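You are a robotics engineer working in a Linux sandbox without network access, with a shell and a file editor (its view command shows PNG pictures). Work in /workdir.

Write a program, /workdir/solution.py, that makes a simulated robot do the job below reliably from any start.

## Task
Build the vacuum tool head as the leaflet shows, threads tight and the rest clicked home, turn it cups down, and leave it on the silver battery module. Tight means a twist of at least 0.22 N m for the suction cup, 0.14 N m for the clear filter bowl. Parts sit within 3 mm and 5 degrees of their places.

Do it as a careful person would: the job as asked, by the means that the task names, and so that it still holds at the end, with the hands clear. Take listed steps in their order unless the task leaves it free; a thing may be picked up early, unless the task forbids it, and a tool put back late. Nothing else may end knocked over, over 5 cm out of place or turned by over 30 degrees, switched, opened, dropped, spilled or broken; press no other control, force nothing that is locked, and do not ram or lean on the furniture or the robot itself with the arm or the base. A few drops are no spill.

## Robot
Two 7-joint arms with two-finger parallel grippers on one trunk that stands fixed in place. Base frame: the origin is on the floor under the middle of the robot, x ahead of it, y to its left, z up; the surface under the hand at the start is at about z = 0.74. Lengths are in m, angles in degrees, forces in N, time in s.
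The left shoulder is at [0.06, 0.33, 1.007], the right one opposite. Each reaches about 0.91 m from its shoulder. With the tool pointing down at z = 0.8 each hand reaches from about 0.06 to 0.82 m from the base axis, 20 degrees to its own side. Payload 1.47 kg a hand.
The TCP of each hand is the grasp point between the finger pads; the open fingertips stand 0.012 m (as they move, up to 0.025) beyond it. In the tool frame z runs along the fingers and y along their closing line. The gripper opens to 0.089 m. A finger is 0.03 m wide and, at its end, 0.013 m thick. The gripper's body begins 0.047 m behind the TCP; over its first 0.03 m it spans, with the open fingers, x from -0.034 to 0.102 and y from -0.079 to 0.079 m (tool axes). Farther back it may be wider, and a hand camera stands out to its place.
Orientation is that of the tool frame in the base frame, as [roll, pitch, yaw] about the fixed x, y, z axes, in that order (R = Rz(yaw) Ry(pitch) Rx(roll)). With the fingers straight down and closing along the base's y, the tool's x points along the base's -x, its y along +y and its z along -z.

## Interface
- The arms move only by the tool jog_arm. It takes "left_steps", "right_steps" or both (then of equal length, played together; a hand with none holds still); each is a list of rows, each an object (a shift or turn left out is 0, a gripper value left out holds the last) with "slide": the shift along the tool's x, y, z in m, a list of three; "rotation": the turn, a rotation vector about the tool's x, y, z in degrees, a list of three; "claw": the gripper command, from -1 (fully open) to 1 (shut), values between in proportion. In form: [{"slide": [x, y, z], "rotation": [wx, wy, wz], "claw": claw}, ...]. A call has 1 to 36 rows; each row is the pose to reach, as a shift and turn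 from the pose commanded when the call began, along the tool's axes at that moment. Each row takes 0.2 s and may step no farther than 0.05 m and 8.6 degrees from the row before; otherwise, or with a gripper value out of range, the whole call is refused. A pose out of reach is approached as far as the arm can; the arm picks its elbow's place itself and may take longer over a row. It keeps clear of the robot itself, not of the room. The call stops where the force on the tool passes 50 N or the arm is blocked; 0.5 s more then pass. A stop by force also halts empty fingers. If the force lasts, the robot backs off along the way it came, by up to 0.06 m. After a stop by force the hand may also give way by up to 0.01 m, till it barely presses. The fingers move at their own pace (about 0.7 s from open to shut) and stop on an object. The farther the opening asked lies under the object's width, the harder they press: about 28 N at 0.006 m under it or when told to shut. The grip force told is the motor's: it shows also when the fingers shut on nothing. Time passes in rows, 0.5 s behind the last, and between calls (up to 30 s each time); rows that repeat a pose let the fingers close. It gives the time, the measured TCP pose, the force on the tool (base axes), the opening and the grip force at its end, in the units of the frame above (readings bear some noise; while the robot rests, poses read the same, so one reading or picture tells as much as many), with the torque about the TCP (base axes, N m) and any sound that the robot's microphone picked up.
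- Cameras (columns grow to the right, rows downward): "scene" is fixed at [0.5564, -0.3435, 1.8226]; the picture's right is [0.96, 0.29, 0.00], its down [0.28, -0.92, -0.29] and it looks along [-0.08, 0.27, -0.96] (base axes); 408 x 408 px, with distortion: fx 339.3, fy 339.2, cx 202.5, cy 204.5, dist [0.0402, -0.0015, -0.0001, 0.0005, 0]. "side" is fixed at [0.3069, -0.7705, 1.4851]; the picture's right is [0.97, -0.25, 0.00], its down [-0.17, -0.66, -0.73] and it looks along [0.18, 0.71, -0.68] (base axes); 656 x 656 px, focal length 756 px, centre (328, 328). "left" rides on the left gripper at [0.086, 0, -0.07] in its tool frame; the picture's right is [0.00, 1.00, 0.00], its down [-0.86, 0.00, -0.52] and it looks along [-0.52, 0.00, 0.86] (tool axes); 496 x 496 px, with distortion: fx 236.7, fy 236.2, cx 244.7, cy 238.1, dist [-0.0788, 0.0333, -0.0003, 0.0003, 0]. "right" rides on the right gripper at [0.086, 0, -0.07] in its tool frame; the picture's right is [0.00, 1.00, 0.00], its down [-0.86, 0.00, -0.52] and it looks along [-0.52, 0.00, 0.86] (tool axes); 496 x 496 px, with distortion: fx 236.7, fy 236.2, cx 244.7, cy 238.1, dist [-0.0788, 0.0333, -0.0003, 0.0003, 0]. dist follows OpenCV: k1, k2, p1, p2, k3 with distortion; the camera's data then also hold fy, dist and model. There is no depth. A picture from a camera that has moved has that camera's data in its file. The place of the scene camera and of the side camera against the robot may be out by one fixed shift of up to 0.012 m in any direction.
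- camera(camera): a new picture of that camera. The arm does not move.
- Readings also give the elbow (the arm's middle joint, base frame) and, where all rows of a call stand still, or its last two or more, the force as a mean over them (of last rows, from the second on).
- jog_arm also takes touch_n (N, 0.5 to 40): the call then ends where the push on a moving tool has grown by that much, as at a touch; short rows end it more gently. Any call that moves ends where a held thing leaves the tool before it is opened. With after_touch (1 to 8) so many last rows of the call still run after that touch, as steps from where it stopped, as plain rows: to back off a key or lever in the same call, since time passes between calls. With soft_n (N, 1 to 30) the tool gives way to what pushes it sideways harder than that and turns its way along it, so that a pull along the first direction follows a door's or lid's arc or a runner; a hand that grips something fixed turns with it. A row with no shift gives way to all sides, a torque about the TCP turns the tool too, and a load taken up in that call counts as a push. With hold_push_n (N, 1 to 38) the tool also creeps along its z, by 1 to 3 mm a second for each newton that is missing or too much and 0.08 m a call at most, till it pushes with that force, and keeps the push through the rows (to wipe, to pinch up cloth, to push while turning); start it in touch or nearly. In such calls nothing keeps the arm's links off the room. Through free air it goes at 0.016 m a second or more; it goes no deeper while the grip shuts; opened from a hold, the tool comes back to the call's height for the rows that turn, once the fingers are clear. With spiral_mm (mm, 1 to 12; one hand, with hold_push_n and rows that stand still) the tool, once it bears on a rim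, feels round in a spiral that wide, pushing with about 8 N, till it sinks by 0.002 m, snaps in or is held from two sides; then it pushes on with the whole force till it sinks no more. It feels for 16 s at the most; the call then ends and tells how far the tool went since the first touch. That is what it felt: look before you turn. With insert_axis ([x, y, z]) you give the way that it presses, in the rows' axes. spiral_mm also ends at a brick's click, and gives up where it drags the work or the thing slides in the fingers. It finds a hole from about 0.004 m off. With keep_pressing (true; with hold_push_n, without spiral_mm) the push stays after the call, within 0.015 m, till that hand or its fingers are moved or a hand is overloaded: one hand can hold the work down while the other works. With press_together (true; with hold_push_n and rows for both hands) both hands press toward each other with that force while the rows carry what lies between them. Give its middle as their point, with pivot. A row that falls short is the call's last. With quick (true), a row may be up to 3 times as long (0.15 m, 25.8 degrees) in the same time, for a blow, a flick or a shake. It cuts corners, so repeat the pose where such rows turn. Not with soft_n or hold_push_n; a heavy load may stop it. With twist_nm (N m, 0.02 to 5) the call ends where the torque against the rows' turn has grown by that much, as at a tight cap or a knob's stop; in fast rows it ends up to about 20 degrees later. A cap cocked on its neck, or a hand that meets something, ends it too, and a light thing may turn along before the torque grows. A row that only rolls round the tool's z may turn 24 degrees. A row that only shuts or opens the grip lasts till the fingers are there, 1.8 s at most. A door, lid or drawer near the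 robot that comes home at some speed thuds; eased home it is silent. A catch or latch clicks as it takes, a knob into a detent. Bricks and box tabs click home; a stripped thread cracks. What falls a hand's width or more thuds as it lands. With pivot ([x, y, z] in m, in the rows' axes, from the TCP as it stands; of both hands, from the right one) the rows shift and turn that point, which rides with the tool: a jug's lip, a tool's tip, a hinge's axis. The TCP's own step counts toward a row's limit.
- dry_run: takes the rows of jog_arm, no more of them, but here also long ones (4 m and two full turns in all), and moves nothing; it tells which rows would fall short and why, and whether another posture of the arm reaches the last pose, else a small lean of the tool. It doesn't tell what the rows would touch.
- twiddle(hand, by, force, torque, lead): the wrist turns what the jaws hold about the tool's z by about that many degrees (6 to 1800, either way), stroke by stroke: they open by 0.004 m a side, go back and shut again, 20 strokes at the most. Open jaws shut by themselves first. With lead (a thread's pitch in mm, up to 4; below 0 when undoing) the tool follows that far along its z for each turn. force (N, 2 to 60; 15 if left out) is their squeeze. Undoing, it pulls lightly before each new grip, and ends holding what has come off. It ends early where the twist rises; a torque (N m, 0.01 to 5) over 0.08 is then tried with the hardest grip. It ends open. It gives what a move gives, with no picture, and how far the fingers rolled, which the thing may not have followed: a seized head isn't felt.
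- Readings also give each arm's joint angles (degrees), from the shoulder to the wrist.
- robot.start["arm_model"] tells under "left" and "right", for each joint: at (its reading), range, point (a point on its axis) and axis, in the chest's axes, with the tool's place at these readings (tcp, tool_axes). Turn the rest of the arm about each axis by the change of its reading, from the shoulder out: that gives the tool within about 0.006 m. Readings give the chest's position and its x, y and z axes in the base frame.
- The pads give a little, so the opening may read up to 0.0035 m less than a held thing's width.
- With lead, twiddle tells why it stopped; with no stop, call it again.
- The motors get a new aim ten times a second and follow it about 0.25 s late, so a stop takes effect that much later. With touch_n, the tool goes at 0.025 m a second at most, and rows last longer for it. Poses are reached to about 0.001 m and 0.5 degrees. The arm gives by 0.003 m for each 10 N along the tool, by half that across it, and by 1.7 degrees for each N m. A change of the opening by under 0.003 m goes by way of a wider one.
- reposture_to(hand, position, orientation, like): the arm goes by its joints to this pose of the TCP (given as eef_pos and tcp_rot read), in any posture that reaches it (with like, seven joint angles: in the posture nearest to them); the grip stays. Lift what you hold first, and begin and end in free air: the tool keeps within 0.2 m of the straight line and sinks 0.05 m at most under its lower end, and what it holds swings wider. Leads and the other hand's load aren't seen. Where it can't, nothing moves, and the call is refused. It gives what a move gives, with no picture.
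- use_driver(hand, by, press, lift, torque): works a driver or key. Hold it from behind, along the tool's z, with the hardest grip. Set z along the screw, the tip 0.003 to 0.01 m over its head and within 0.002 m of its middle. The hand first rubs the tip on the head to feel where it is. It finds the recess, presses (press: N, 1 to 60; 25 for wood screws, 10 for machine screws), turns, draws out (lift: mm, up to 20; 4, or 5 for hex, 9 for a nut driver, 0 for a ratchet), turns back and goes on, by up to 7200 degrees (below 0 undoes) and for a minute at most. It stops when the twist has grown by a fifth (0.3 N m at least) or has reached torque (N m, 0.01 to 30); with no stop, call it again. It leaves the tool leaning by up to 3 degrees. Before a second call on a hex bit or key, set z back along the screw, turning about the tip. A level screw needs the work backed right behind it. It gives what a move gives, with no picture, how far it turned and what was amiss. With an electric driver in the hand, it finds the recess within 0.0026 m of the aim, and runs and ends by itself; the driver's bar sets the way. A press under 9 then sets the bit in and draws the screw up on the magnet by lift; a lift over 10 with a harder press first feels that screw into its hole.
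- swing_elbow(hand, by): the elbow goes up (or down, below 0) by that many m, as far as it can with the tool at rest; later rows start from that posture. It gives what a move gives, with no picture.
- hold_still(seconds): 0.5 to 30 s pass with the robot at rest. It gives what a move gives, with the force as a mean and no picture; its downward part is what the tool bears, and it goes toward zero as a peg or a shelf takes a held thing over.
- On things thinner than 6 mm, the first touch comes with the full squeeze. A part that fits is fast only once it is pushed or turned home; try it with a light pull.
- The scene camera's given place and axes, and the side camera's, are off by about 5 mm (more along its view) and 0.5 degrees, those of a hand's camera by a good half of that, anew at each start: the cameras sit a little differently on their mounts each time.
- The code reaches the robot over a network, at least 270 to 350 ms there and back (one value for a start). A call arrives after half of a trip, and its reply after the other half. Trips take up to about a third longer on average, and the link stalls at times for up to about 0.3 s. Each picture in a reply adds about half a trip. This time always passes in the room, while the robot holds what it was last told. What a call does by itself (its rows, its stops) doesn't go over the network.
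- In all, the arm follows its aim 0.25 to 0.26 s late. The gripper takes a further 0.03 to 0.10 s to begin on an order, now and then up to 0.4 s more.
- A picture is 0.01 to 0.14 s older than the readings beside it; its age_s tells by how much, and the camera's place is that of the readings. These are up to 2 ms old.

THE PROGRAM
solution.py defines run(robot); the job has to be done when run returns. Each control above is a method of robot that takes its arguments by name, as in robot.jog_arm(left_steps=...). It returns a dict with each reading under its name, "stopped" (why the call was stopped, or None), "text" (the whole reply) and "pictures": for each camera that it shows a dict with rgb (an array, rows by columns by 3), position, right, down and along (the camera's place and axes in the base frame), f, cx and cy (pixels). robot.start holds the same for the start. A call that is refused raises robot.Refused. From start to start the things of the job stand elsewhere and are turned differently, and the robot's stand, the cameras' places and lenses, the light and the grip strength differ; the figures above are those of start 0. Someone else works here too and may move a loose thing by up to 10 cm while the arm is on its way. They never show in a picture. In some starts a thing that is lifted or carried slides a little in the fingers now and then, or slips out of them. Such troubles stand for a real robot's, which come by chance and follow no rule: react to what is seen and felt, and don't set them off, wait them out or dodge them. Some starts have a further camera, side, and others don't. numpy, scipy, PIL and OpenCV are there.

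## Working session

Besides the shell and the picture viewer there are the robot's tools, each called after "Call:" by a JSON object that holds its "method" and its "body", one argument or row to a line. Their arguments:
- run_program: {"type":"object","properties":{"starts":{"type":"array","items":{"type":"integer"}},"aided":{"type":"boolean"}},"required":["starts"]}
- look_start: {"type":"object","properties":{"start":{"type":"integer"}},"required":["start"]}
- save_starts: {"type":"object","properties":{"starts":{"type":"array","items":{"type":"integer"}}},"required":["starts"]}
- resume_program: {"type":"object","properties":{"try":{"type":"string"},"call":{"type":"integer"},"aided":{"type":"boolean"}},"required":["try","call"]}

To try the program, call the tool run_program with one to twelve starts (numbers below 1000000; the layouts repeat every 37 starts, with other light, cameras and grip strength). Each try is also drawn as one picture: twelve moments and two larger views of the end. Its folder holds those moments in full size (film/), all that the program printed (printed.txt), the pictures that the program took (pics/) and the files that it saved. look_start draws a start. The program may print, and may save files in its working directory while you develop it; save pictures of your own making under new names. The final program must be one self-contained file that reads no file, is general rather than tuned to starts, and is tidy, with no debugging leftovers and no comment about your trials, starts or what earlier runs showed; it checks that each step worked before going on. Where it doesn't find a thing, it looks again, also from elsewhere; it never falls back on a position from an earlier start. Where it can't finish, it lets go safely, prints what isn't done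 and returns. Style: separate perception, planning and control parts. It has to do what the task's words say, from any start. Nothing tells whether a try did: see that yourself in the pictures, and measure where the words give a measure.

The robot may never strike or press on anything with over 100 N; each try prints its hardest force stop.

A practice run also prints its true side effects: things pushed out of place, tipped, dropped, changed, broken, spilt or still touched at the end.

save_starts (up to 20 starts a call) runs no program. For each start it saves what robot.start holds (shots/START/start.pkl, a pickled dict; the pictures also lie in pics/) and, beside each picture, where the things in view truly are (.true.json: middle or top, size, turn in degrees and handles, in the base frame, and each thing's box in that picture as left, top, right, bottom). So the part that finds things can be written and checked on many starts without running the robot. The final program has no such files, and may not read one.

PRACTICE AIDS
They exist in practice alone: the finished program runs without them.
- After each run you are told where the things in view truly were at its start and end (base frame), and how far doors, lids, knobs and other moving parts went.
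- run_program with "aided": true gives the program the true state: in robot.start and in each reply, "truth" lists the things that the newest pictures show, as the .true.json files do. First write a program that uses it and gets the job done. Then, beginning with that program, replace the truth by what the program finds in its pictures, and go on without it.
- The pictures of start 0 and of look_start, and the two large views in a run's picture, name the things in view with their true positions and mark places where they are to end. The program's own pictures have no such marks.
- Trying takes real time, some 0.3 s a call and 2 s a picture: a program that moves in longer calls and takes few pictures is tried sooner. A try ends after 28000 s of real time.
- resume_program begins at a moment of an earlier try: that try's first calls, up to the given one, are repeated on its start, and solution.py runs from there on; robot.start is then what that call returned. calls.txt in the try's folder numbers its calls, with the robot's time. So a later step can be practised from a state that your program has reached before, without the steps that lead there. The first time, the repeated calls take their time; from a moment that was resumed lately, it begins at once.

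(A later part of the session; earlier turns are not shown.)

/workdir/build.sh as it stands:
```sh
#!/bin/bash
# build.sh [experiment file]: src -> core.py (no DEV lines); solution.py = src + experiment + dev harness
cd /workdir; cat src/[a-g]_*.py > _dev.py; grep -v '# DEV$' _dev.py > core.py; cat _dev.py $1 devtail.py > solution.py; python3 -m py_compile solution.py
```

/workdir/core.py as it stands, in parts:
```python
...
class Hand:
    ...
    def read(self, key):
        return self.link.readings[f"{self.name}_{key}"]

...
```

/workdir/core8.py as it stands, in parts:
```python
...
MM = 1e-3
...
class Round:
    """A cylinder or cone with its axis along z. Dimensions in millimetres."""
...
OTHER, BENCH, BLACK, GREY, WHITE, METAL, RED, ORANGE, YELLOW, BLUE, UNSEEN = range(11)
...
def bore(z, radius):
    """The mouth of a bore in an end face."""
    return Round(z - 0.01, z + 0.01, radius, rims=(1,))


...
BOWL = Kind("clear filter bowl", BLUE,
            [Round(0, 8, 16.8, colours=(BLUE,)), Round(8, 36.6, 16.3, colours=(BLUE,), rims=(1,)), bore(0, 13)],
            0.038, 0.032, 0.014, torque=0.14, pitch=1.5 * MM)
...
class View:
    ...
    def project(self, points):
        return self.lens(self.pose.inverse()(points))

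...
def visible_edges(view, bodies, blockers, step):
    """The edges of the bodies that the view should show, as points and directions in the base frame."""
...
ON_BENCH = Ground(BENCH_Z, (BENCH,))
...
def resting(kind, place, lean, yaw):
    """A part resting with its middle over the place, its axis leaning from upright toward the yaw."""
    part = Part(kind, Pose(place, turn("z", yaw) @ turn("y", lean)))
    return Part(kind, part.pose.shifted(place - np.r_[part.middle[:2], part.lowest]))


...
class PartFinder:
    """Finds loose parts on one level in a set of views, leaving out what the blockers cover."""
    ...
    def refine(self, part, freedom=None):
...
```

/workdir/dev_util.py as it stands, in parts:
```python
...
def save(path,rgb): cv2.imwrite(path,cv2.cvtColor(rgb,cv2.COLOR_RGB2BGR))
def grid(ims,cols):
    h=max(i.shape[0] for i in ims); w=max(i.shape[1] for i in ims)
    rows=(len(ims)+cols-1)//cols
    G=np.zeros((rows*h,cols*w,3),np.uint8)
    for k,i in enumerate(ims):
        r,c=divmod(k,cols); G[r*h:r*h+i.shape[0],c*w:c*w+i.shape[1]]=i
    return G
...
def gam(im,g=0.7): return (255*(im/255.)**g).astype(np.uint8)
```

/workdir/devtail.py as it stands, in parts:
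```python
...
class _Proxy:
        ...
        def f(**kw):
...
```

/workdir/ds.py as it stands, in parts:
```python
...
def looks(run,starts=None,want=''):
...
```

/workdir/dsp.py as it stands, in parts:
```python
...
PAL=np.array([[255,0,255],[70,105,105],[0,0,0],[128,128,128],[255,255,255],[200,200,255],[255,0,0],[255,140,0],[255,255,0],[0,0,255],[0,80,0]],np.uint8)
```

View /workdir/v/a.png

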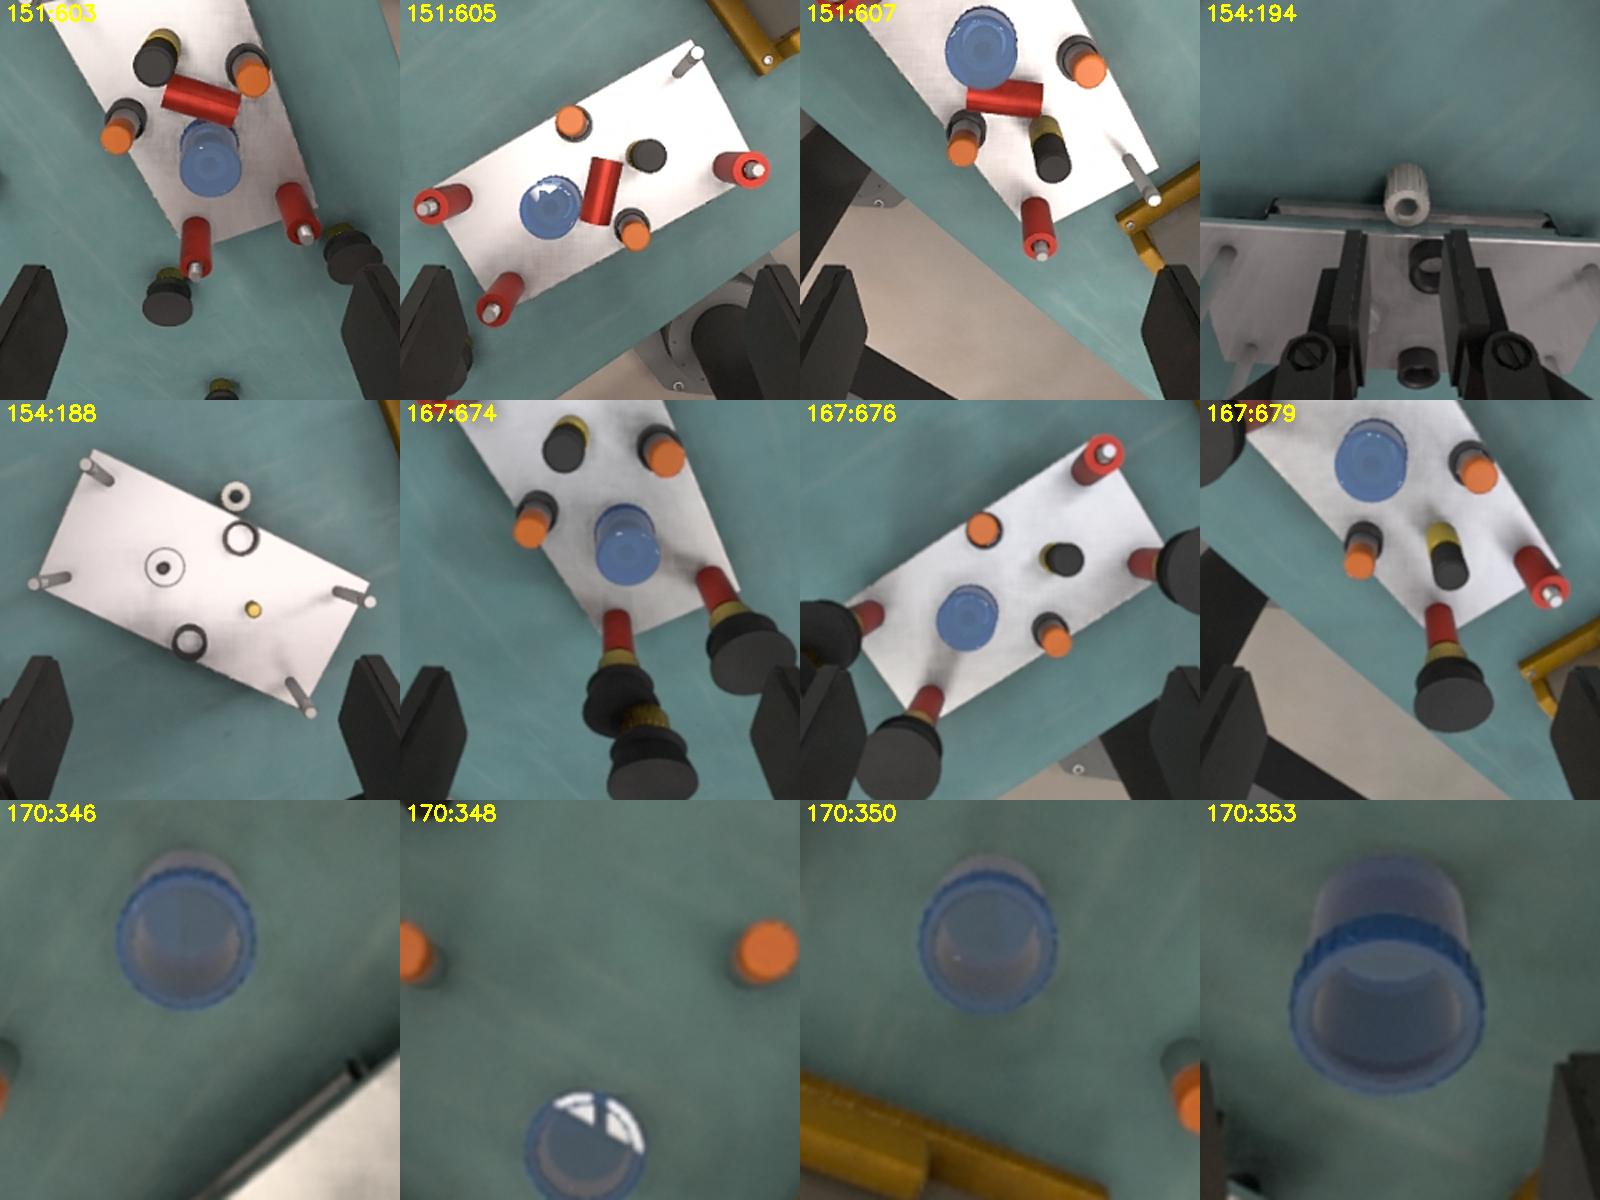

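```bash
cd /workdir && export OMP_NUM_THREADS=1 && cat > t_real.py <<'E'
import glob,re
for d in sorted(glob.glob('runs/0[23]*_start*')):
    try: L=open(d+'/trace.txt').read().split('\n')
    except: continue
    take=''; tg=0; pg=''
    for i,l in enumerate(L):
        if l.startswith('   # TAKE'): take=' '.join(l.split()[2:5])
        m=re.search(r't=(\d+) p\[([^\]]*)\]',l)
        if m and 'grasp' in l: tg=int(m[1]); pg=m[2]
        if m and 'left the tool' in l and not l.startswith('   #'):
            print(d[5:], take[:22], l.split()[3][-40:], 'dt',int(m[1])-tg, 'from',pg,'at',m[2], re.search(r'row \d+',l)[0] if 'row' in l else '', 'g',re.search(r' g(\d+)',l)[1])
E
python t_real.py; grep -l "Trying" runs/028*/printed.txt | while read f; do echo $f; grep Trying $f | cut -c1-150; done
```

```text
020_start33 red spacer left take>rise>move dt 3 from 482.7 308.9 779.8 at 483.2 308.8 909.5 row 9 g 23
020_start9 yellow ejector right set_down>travel>move dt 8 from 774.3  -5.  772.6 at  672.1 -102.1  861.9 row 6 g 18
021_start12 yellow ejector right drops>travel>move dt 8 from 726.1 -82.3 773.  at 471.3  -1.8 879.4 row 4 g 22
022_start13 suction cup left deliver>stand_head>carry dt 24 from 421.4 -12.5 999.5 at  460.5 -301.8 1006.9 row 2 g 22
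022_start9 yellow ejector right set_down>travel>move dt 8 from 773.9  -4.6 773.  at  669.2 -102.9  879.7 row 4 g 18
022_start9 yellow ejector right take>rise>move dt 2 from 742.2 -40.3 769.3 at 742.6 -40.3 845.6 row 7 g 18
022_start9 red spacer right push_on>lower_into>travel dt 4 from 500.9  97.4 781.6 at 501.6  95.7 909.5 row 1 g 18
023_start14 white filter right bringing>bring>travel dt 3 from  572.3 -113.4  771.1 at  566.3 -112.5  830.2 row 2 g 23
023_start8 red spacer left bringing>bring>travel dt 4 from 422.7 289.2 780.7 at 423.9 287.1 861.1 row 1 g 23
025_start38 red spacer left set_down>bring>travel dt 5 from 794.1 249.2 780.2 at 671.5 166.  838.1 row 7 g 23
025_start55 white filter left lower_into>bring>travel dt 5 from 514.4 226.5 771.3 at 447.2 -69.6 855.1 row 12 g 22
025_start55 red spacer right bring>travel>move dt 85 from  540.3 -165.6  781.  at  599.6 -124.8  841.2 row 1 g 23
025_start58 red spacer left lower_into>bring>travel dt 5 from 598.4 102.7 782.1 at 517.9 -21.5 883.3 row 6 g 21
025_start58 red spacer left set_down>bring>travel dt 87 from 579.8  68.6 781.7 at 599.9 -26.  842.2 row 1 g 23
029_start155 suction cup left raise_head>carrying>carry dt 3 from 464.1 131.5 856.8 at 464.3 130.8 978.5 row 10 g 23
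029_start160 suction cup left raise_head>carrying>carry dt 2 from 498. 105. 857. at 499.  103.  951.6 row 8 g 21
030_start163 suction cup left stand_head>carrying>carry dt 13 from 525.4  48.8 856.6 at 522.2  91.2 905.8 row 16 g 23
030_start164 suction cup left lift_by_bowl>carrying>carry dt 3 from 428.1 100.7 806.8 at 429.8 101.  894.2 row 8 g 23
030_start164 suction cup left stand_head>carrying>carry dt 9 from 527.  126.8 856.9 at  551.2 -110.1  993.5 row 16 g 22
030_start167 red spacer left travel>rise>move dt 3 from 450.6 224.5 765.7 at 450.4 224.9 830.4 row 5 g 23
030_start176 suction cup left stand_head>carrying>carry dt 16 from 527.1 102.6 856.3 at 518.3  93.1 907.2 row 16 g 22
runs/028_start121/printed.txt
Trying again, as the left hand shut to 0 mm instead of 18.
runs/028_start122/printed.txt
Trying again, as the black silencer sits askew in the fingers.
Trying again, as the black silencer sits askew in the fingers.
runs/028_start123/printed.txt
Trying again, as the right hand did not get there: stopped in row 9 (right hand): the held thing left the tool; the commanded pose is now the measured
Trying again, as the frame is not to be seen.
Trying again, as the frame is not to be seen.
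Trying again, as the frame is not to be seen.
Trying again, as the frame is not to be seen.
runs/028_start125/printed.txt
Trying again, as the clear filter bowl is not where it was.
runs/028_start126/printed.txt
Trying again, as the left hand shut to 0 mm instead of 40.
runs/028_start127/printed.txt
Trying again, as the yellow ejector is not where it was.
runs/028_start128/printed.txt
Trying again, as the right hand did not get there: stopped in row 9 (right hand): the held thing left the tool; the commanded pose is now the measured
Trying again, as the black silencer is not where it was.
```

```bash
cd /workdir && export OMP_NUM_THREADS=1 && cat ds.py | head -60; cat t_fall.py | head -70; sed -n 1,204p src/a_geometry.py | sed -n 60,204p
```

```text
"""looks(run) -> list of dict(start,n,hand,who,view,truth,kind,notes)"""
import pickle,glob,re,os,numpy as np
import core
from core import *
from replay import Replay
np.set_printoptions(precision=2, suppress=True, linewidth=200)
def mounts(d):
    f=d+'/mounts.pkl'
    if not os.path.exists(f):
        import importlib
        j=(importlib.import_module('core3') if int(d[5:8])<=21 else importlib.import_module("core4") if int(d[5:8])==22 else importlib.import_module("core5") if int(d[5:8])==23 else importlib.import_module("core6") if int(d[5:8])==25 else importlib.import_module("core7") if int(d[5:8])==26 else core).Job(Replay(d)); j.survey()
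        pickle.dump({h.name:(h.mount.pose.p,h.mount.pose.R) for h in j.hands},open(f,'wb'))
    return {k:Mount(Pose(*v)) for k,v in pickle.load(open(f,'rb')).items()}
def looks(run,starts=None,want=''):
    for d in sorted(glob.glob('runs/%03d_start*'%run)):
        st=int(d.split('start')[-1])
        if starts and st not in starts: continue
        M=mounts(d); L=[x for x in pickle.load(open(d+'/log.pkl','rb')) if x[0]!='dry_run']
        lines=[l for l in open(d+'/trace.txt').read().split('\n') if ' dry_run ' not in l]; kind=None; bal={'left':BENCH_RGB,'right':BENCH_RGB}; last=L[0][2]
        for i,l in enumerate(lines):
            if '# TAKE' in l: kind=[k for k in KINDS if k.name in l][0]
            m=re.match(r'(\d+) (\w) (\w+) (\S+)',l)
            if not m: continue
            n=int(m[1]); r=L[n][2]
            if m[3]!='camera': last=r; continue
            h=L[n][1]['camera']
            if h not in M: continue
            pic=r['pictures'][h]; b=bench_colour(pic['rgb']); bal[h]=bal[h] if b is None else b
            if want not in m[4]: continue
            notes=[]
            for l2 in lines[i+1:]:
                if '#' not in l2: break
                notes.append(l2.strip())
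            yield dict(start=st,n=n,hand=h,who=m[4],view=View(pic,M[h],bal[h],last[h+'_opening']),truth=r.get('truth',[]),kind=kind,notes=notes,last=last,pic=pic)
from ds import *
import sys,time,core
from multiprocessing import Pool
def things(T):
    out=[]
    for t in T:
        k=[k for k in KINDS if k.name==t['name']]
        if k: out.append((k[0],np.array(t['centre']),t.get('tilt',0),t['yaw']))
    return out
def one(a):
    run,st,fallen=a
    K=list(looks(run,[st],'wide_views')); K=K[-5:] if fallen else K[:5]
    T={}
    for k in K:
        for t in k['truth']: T[(t['name'],tuple(np.round(t.get('centre',t.get('top')),2)))]=t
    T=list(T.values())
    sc=Scene(); V=[k['view'] for k in K]
    fr=[t for t in T if 'frame' in t['name']][0]
    sc.frame=fit_model(V,sc.assembly_at,Pose((*fr['centre'][:2],0.74),turn('z',fr['yaw'])),PLANAR,(4,3,2,1.5)).pose
    sc.module=search_module(V); t0=time.time()
    sc.update_parts(V); sc.search_fallen(V,0.55); out=['== %d/%d %.0fs'%(run,st,time.time()-t0)]; used=[]; sco=[]
    for kind,c,tilt,yaw in things(T):
        m=[p for p in sc.parts if apart(p.middle,c)<0.02]
        if not m: out.append('  MISSED %s %s %s'%(kind.name,c,tilt)); continue
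        p=min(m,key=lambda p:apart(p.middle,c)); used.append(p); lean=np.degrees(np.arccos(p.pose.R[2,2])); sco.append(p.score)
        if tilt or p.kind is not kind or lean>1 or apart(p.middle,c)>0.003 or p.score<0.7:
            out.append('  %s%s tilt %s lean %.0f head %.0f err %s score %.2f ev %.0f'%(kind.name,'' if p.kind is kind else ' AS '+p.kind.name,tilt,lean,heading(p.pose.R[:,2]),(p.middle-c)*1000,p.score,p.evidence))
    out+=['  FALSE %s %s %.2f'%(p.kind.name,p.middle,p.score) for p in sc.parts if p not in used]
    return '\n'.join(out)
if __name__=='__main__':
    if sys.argv[1]=='drop': A=[(21,s,True) for s in (1,3,4,7,8,12)]
    else: A=[(int(d[5:8]),int(d.split('start')[-1]),False) for r in sys.argv[1].split(',') for d in sorted(glob.glob('runs/%03d_*'%int(r)))]
    with Pool(2) as P:
        for o in P.imap(one,A): print(o,flush=True)

    def inverse(self):
        return Pose(-self.R.T @ self.p, self.R.T)

    def shifted(self, offset):
        return Pose(self.p + offset, self.R)

    def varied(self, change):
        """This pose shifted by change[:3] and turned about its origin by the vector change[3:] (rad)."""
        return Pose(self.p + change[:3], Rotation.from_rotvec(change[3:]).as_matrix() @ self.R)

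    def change_to(self, other):
        return np.r_[other.p - self.p, Rotation.from_matrix(other.R @ self.R.T).as_rotvec()]

    @property
    def yaw(self):
        return heading(self.R[:, 0])


def tool_yaw(pose):
    """The heading of the hand camera's side of a tool pose."""
    return heading(pose.R[:, 1]) + 90


def tool_pose(position, yaw, tilt=0.0):
    """Fingers down, hand camera toward yaw; a tilt swings the fingers toward the camera's side."""
    return Pose(position, turn("z", yaw) @ turn("y", -tilt) @ np.diag([1.0, -1.0, -1.0]))


class Round:
    """A cylinder or cone with its axis along z. Dimensions in millimetres."""

    def __init__(self, z0, z1, r0, r1=None, at=(0, 0), colours=(), rims=(0, 1)):
        self.z0, self.z1, self.r0 = z0 * MM, z1 * MM, r0 * MM
        self.r1 = self.r0 if r1 is None else r1 * MM
        self.centre = np.array(at, float) * MM
        self.colours, self.rims = colours, rims
        self.slope = (self.r1 - self.r0) / (self.z1 - self.z0)

    def surface(self, angle, share):
        z = share * (self.z1 - self.z0)
        radius = self.r0 + self.slope * z
        return np.c_[self.centre[0] + radius * np.cos(angle), self.centre[1] + radius * np.sin(angle), self.z0 + z]

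    @cached_property
    def corners(self):
        angle = np.tile(np.linspace(0, 2 * np.pi, 20, endpoint=False), 2)
        return self.surface(angle, np.repeat([0.0, 1.0], 20))

    def edges(self, eye, step):
        """Points on the rims and on the outline seen from eye, with the edge's direction at each."""
        points, ways = [np.zeros((0, 3))], [np.zeros((0, 3))]
        for end in self.rims:
            angle = np.linspace(0, 2 * np.pi, max(8, int(2 * np.pi * self.r1 / step)), endpoint=False)
            points.append(self.surface(angle, np.full(len(angle), float(end))))
            ways.append(np.c_[-np.sin(angle), np.cos(angle), 0 * angle])
        toward = eye[:2] - self.centre
        cosine = (self.r0 + self.slope * (eye[2] - self.z0)) / (np.hypot(*toward) + 1e-9)
        if abs(cosine) < 1:
            count = max(1, int((self.z1 - self.z0) / step))
            angle = np.radians(heading(toward)) + np.repeat([-1, 1], count) * np.arccos(cosine)
            points.append(self.surface(angle, np.tile((np.arange(count) + 0.5) / count, 2)))
            ways.append(unit(np.c_[self.slope * np.cos(angle), self.slope * np.sin(angle), np.ones(2 * count)]))
        return np.concatenate(points), np.concatenate(ways)

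    def hides(self, eye, points, margin):
        """Which sight lines from the points to the eye cross this solid, grown by the margin."""
        sight = eye - points
        rise = np.where(np.abs(sight[:, 2]) < 1e-9, 1e-9, sight[:, 2])
        ends = np.sort([(self.z0 - margin - points[:, 2]) / rise, (self.z1 + margin - points[:, 2]) / rise], axis=0)
        first, last = np.maximum(ends[0], 0), np.minimum(ends[1], 1)
        radius = self.r0 + margin + self.slope * (points[:, 2] - self.z0)
        offset = points[:, :2] - self.centre
        a = (sight[:, :2] ** 2).sum(1) - (self.slope * rise) ** 2
        b = (offset * sight[:, :2]).sum(1) - radius * self.slope * rise
        c = (offset ** 2).sum(1) - radius ** 2
        t = np.stack([first, last, np.clip(-b / np.where(a == 0, 1e-12, a), first, last)])
        return (first < last) & ((a * t * t + 2 * b * t + c).min(0) < 0)

    def distance(self, points):
        radial = np.linalg.norm(points[:, :2] - self.centre, axis=1) - max(self.r0, self.r1)
        axial = np.maximum(self.z0 - points[:, 2], points[:, 2] - self.z1)
        return signed_length(np.c_[radial, axial])


class Block:
    """A box along the axes. Dimensions in millimetres; if outlined, its top's edges are used in fits."""

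    def __init__(self, low, high, outlined=False):
        self.low, self.high = np.minimum(low, high) * MM, np.maximum(low, high) * MM
        self.outlined, self.colours = outlined, ()

    @cached_property
    def corners(self):
        return self.filled(np.inf)

    def filled(self, step):
        axes = [np.linspace(a, b, 2 + int((b - a) / step)) for a, b in zip(self.low, self.high)]
        return np.stack(np.meshgrid(*axes), -1).reshape(-1, 3)

    def edges(self, eye, step):
        points, ways = [np.zeros((0, 3))], [np.zeros((0, 3))]
        for axis in (0, 1) if self.outlined else ():
            along = np.arange(self.low[axis] + step, self.high[axis], 1.5 * step)
            for side in (self.low, self.high):
                line = np.tile([side[0], side[1], self.high[2]], (len(along), 1))
                line[:, axis] = along
                points.append(line)
                ways.append(np.tile(np.eye(3)[axis], (len(along), 1)))
        return np.concatenate(points), np.concatenate(ways)

    def hides(self, eye, points, margin):
        sight = eye - points
        sight = np.where(np.abs(sight) < 1e-9, 1e-9, sight)
        a, b = (self.low - margin - points) / sight, (self.high + margin - points) / sight
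        return np.maximum(np.minimum(a, b).max(1), 0) < np.minimum(np.maximum(a, b).min(1), 1)

    def distance(self, points):
        return signed_length(np.maximum(self.low - points, points - self.high))


def signed_length(excess):
    return np.linalg.norm(np.maximum(excess, 0), axis=1) + np.minimum(excess.max(1), 0)


@dataclass
class Body:
    """Solids at a pose."""
    solids: list
    pose: Pose

    def hides(self, eye, points, margin):
        back = self.pose.inverse()
        eye, points = back(eye), back(points)
        return np.any([solid.hides(eye, points, margin) for solid in self.solids], axis=0)

    @cached_property
    def corners(self):
        return self.pose(np.concatenate([solid.corners for solid in self.solids]))

    def distance(self, points):
        points = self.pose.inverse()(points)
        return np.min([solid.distance(points) for solid in self.solids], axis=0)
```

```bash
cd /workdir && export OMP_NUM_THREADS=1 && ./build.sh && cp core8.py solution.py && cat > t_bowl.py <<'E'
from ds import *
from dev_util import *
K={k['n']:k for k in looks(30,[170]) if k['n'] in (346,348,350,353)}
T=[t for k in K.values() for t in k['truth'] if 'bowl' in t['name']]; print(T[0])
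c=np.array(T[0]['centre']); V=[K[n]['view'] for n in (346,348,350)]
def trial(solids,lean):
    BOWL.solids=solids; f=PartFinder(V,[],ON_BENCH); p=f.refine(resting(BOWL,np.r_[c[:2],0.74],lean,0)); return p
orig=BOWL.solids
for lean in (0,180): p=trial(orig,lean); print(lean,p.score,p.evidence,p.middle)
ims=[]
for top in (36.6,38):
  for rb in (12,12.5,13,13.5,14,14.5):
    s=[Round(0,8,16.8,colours=(BLUE,)),Round(8,top,16.3,colours=(BLUE,),rims=(1,)),bore(0,rb)]
    p=trial(s,180); print(top,rb,'%.2f %.0f'%(p.score,p.evidence))
p=trial(orig,180)
for n in K:
    v=K[n]['view']; m=v.project(p.middle).astype(int); im=cv2.resize(K[n]['pic']['rgb'][m[1]-50:m[1]+50,m[0]-50:m[0]+50],None,fx=4,fy=4,interpolation=cv2.INTER_CUBIC)
    im=gam(im,.7)
    for q in v.project(visible_edges(v,[p.body],[],MM)[0]): cv2.circle(im,tuple(((q-m+50.5)*4).astype(int)),1,(255,255,0),-1)
    ims.append(im)
from dsp import PAL
for n in K:
    v=K[n]['view']; m=v.project(p.middle).astype(int); ims.append(cv2.resize(PAL[v.labels][m[1]-50:m[1]+50,m[0]-50:m[0]+50],None,fx=4,fy=4,interpolation=cv2.INTER_NEAREST))
save('v/a.png',grid(ims,4))
E
python t_bowl.py
```

```text
{'name': 'clear filter bowl', 'centre': [0.524, -0.075, 0.759], 'size': [0.033, 0.031, 0.038], 'yaw': 101.0, 'tilt': 180, 'foot_top_z': [0.74, 0.778]}
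0 0.7414279116078127 199.65490245819092 [ 0.52 -0.07  0.76]
180 0.8483683993060026 312.0215539932251 [ 0.52 -0.07  0.76]
36.6 12 0.81 267
36.6 12.5 0.82 280
36.6 13 0.85 312
36.6 13.5 0.84 322
36.6 14 0.86 360
36.6 14.5 0.83 348
38 12 0.83 265
38 12.5 0.84 281
38 13 0.88 331
38 13.5 0.85 322
38 14 0.87 367
38 14.5 0.83 329
```

View /workdir/v/a.png

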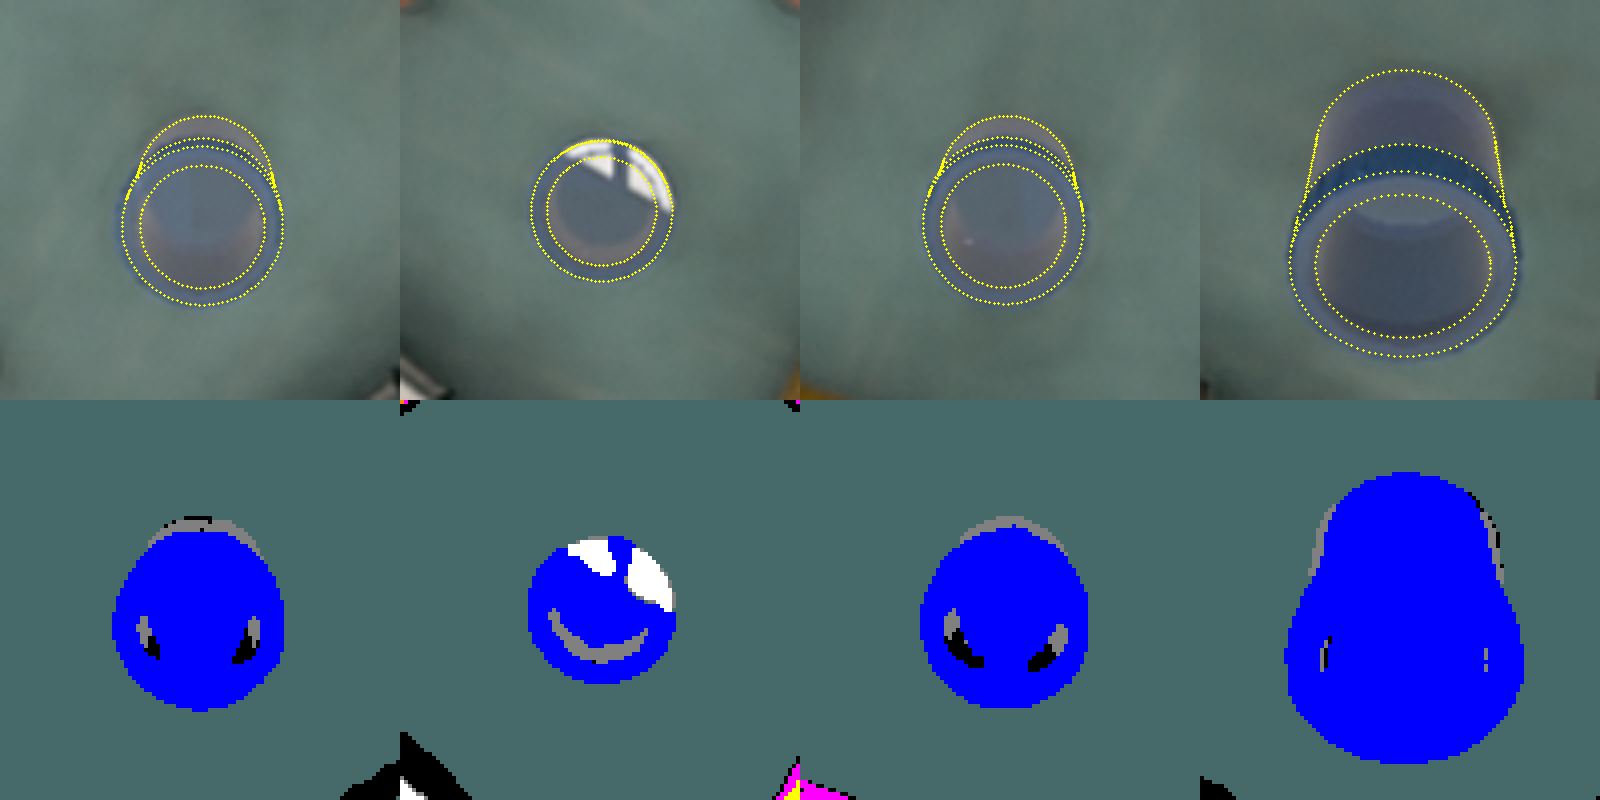

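```bash
cd /workdir && export OMP_NUM_THREADS=1 && ls runs/0[23]*/log.pkl | awk -F/ '{print substr($2,1,3)}' | uniq -c; for d in runs/02[2-9]* runs/030*; do [ -f $d/log.pkl ] && grep -h 'examined' $d/trace.txt | awk '{print $3,$4}' ; done | sort | uniq -c; grep -h 'examined black\|examined clear' runs/0[23]*/trace.txt | cut -c1-150; cat replay.py
```

```text
      3 020
      7 021
      1 023
      9 024
     12 027
     12 029
     12 030
      4 black silencer
      5 clear filter
     17 orange tipped
     30 red spacer
     26 suction cup
      2 yellow ejector
   # examined clear filter bowl [701.29 -31.17 756.11] [-0.98  0.18 -0.04] [(0.93, 316)]
   # examined clear filter bowl [699.52 398.98 754.78] [-0.99 -0.11 -0.01] [(0.97, 351)]
   # examined black silencer [531.08 112.97 748.35] [-0.94 -0.33  0.02] [(1.0, 185)]
   # examined black silencer [676.3  401.52 749.12] [-0.99 -0.12 -0.01] [(1.0, 194)]
   # examined black silencer [674.67 401.59 752.01] [0. 0. 1.] [(1.0, 229)]
   # examined clear filter bowl [570.2   35.28 756.8 ] [ 0.72 -0.7   0.  ] [(0.96, 307)]
   # examined clear filter bowl [676.11 377.44 756.8 ] [-0.55  0.83  0.  ] [(0.96, 339)]
   # examined clear filter bowl [673.53 373.29 759.01] [0. 0. 1.] [(0.86, 305)]
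   # examined black silencer [589.38  72.79 748.85] [0.51 0.86 0.  ] [(0.99, 169)]
   # examined black silencer [474.5  222.44 748.85] [ 0.99 -0.12  0.  ] [(0.96, 135)]
   # examined black silencer [474.49 224.32 748.85] [-0.96 -0.28  0.  ] [(1.0, 175)]
   # examined black silencer [474.48 226.07 752.01] [0. 0. 1.] [(1.0, 229)]
   # examined black silencer [558.51 -57.56 777.3 ] [ 0.  0. -1.] [(0.99, 255)]
   # examined black silencer [574.95 374.48 750.3 ] [ 0.  0. -1.] [(0.99, 247)]
   # examined black silencer [576.08 374.68 748.85] [-1.  -0.1  0. ] [(0.95, 129)]
   # examined black silencer [575.07 375.36 752.01] [0. 0. 1.] [(1.0, 225)]
   # examined clear filter bowl [581.39 174.12 756.8 ] [-0.21 -0.98  0.  ] [(0.82, 161)]
   # examined clear filter bowl [573.77 126.02 759.01] [0. 0. 1.] [(0.83, 239)]
   # examined clear filter bowl [526.41 -75.77 759.01] [0. 0. 1.] [(0.74, 182), (0.4, -149)]
   # examined clear filter bowl [527.5  -73.96 759.01] [0. 0. 1.] [(0.73, 177), (0.39, -162)]
   # examined clear filter bowl [524.07 -74.63 759.01] [0. 0. 1.] [(0.74, 196), (0.37, -180)]
import pickle, numpy as np, glob
np.set_printoptions(precision=1, suppress=True, linewidth=200)
class Replay:
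    class Refused(Exception): pass
    def __init__(s, folder):
        s.log=pickle.load(open(folder+'/log.pkl','rb')); s.start=s.log[0][2]; s.i=0
    def __getattr__(s,name):
        def f(**kw):
            s.i+=1
            assert s.log[s.i][0]==name,(s.i,name,s.log[s.i][0])
            return s.log[s.i][2]
        return f
def run_dir(n): return glob.glob('/workdir/runs/%03d_*'%n)[0]
```

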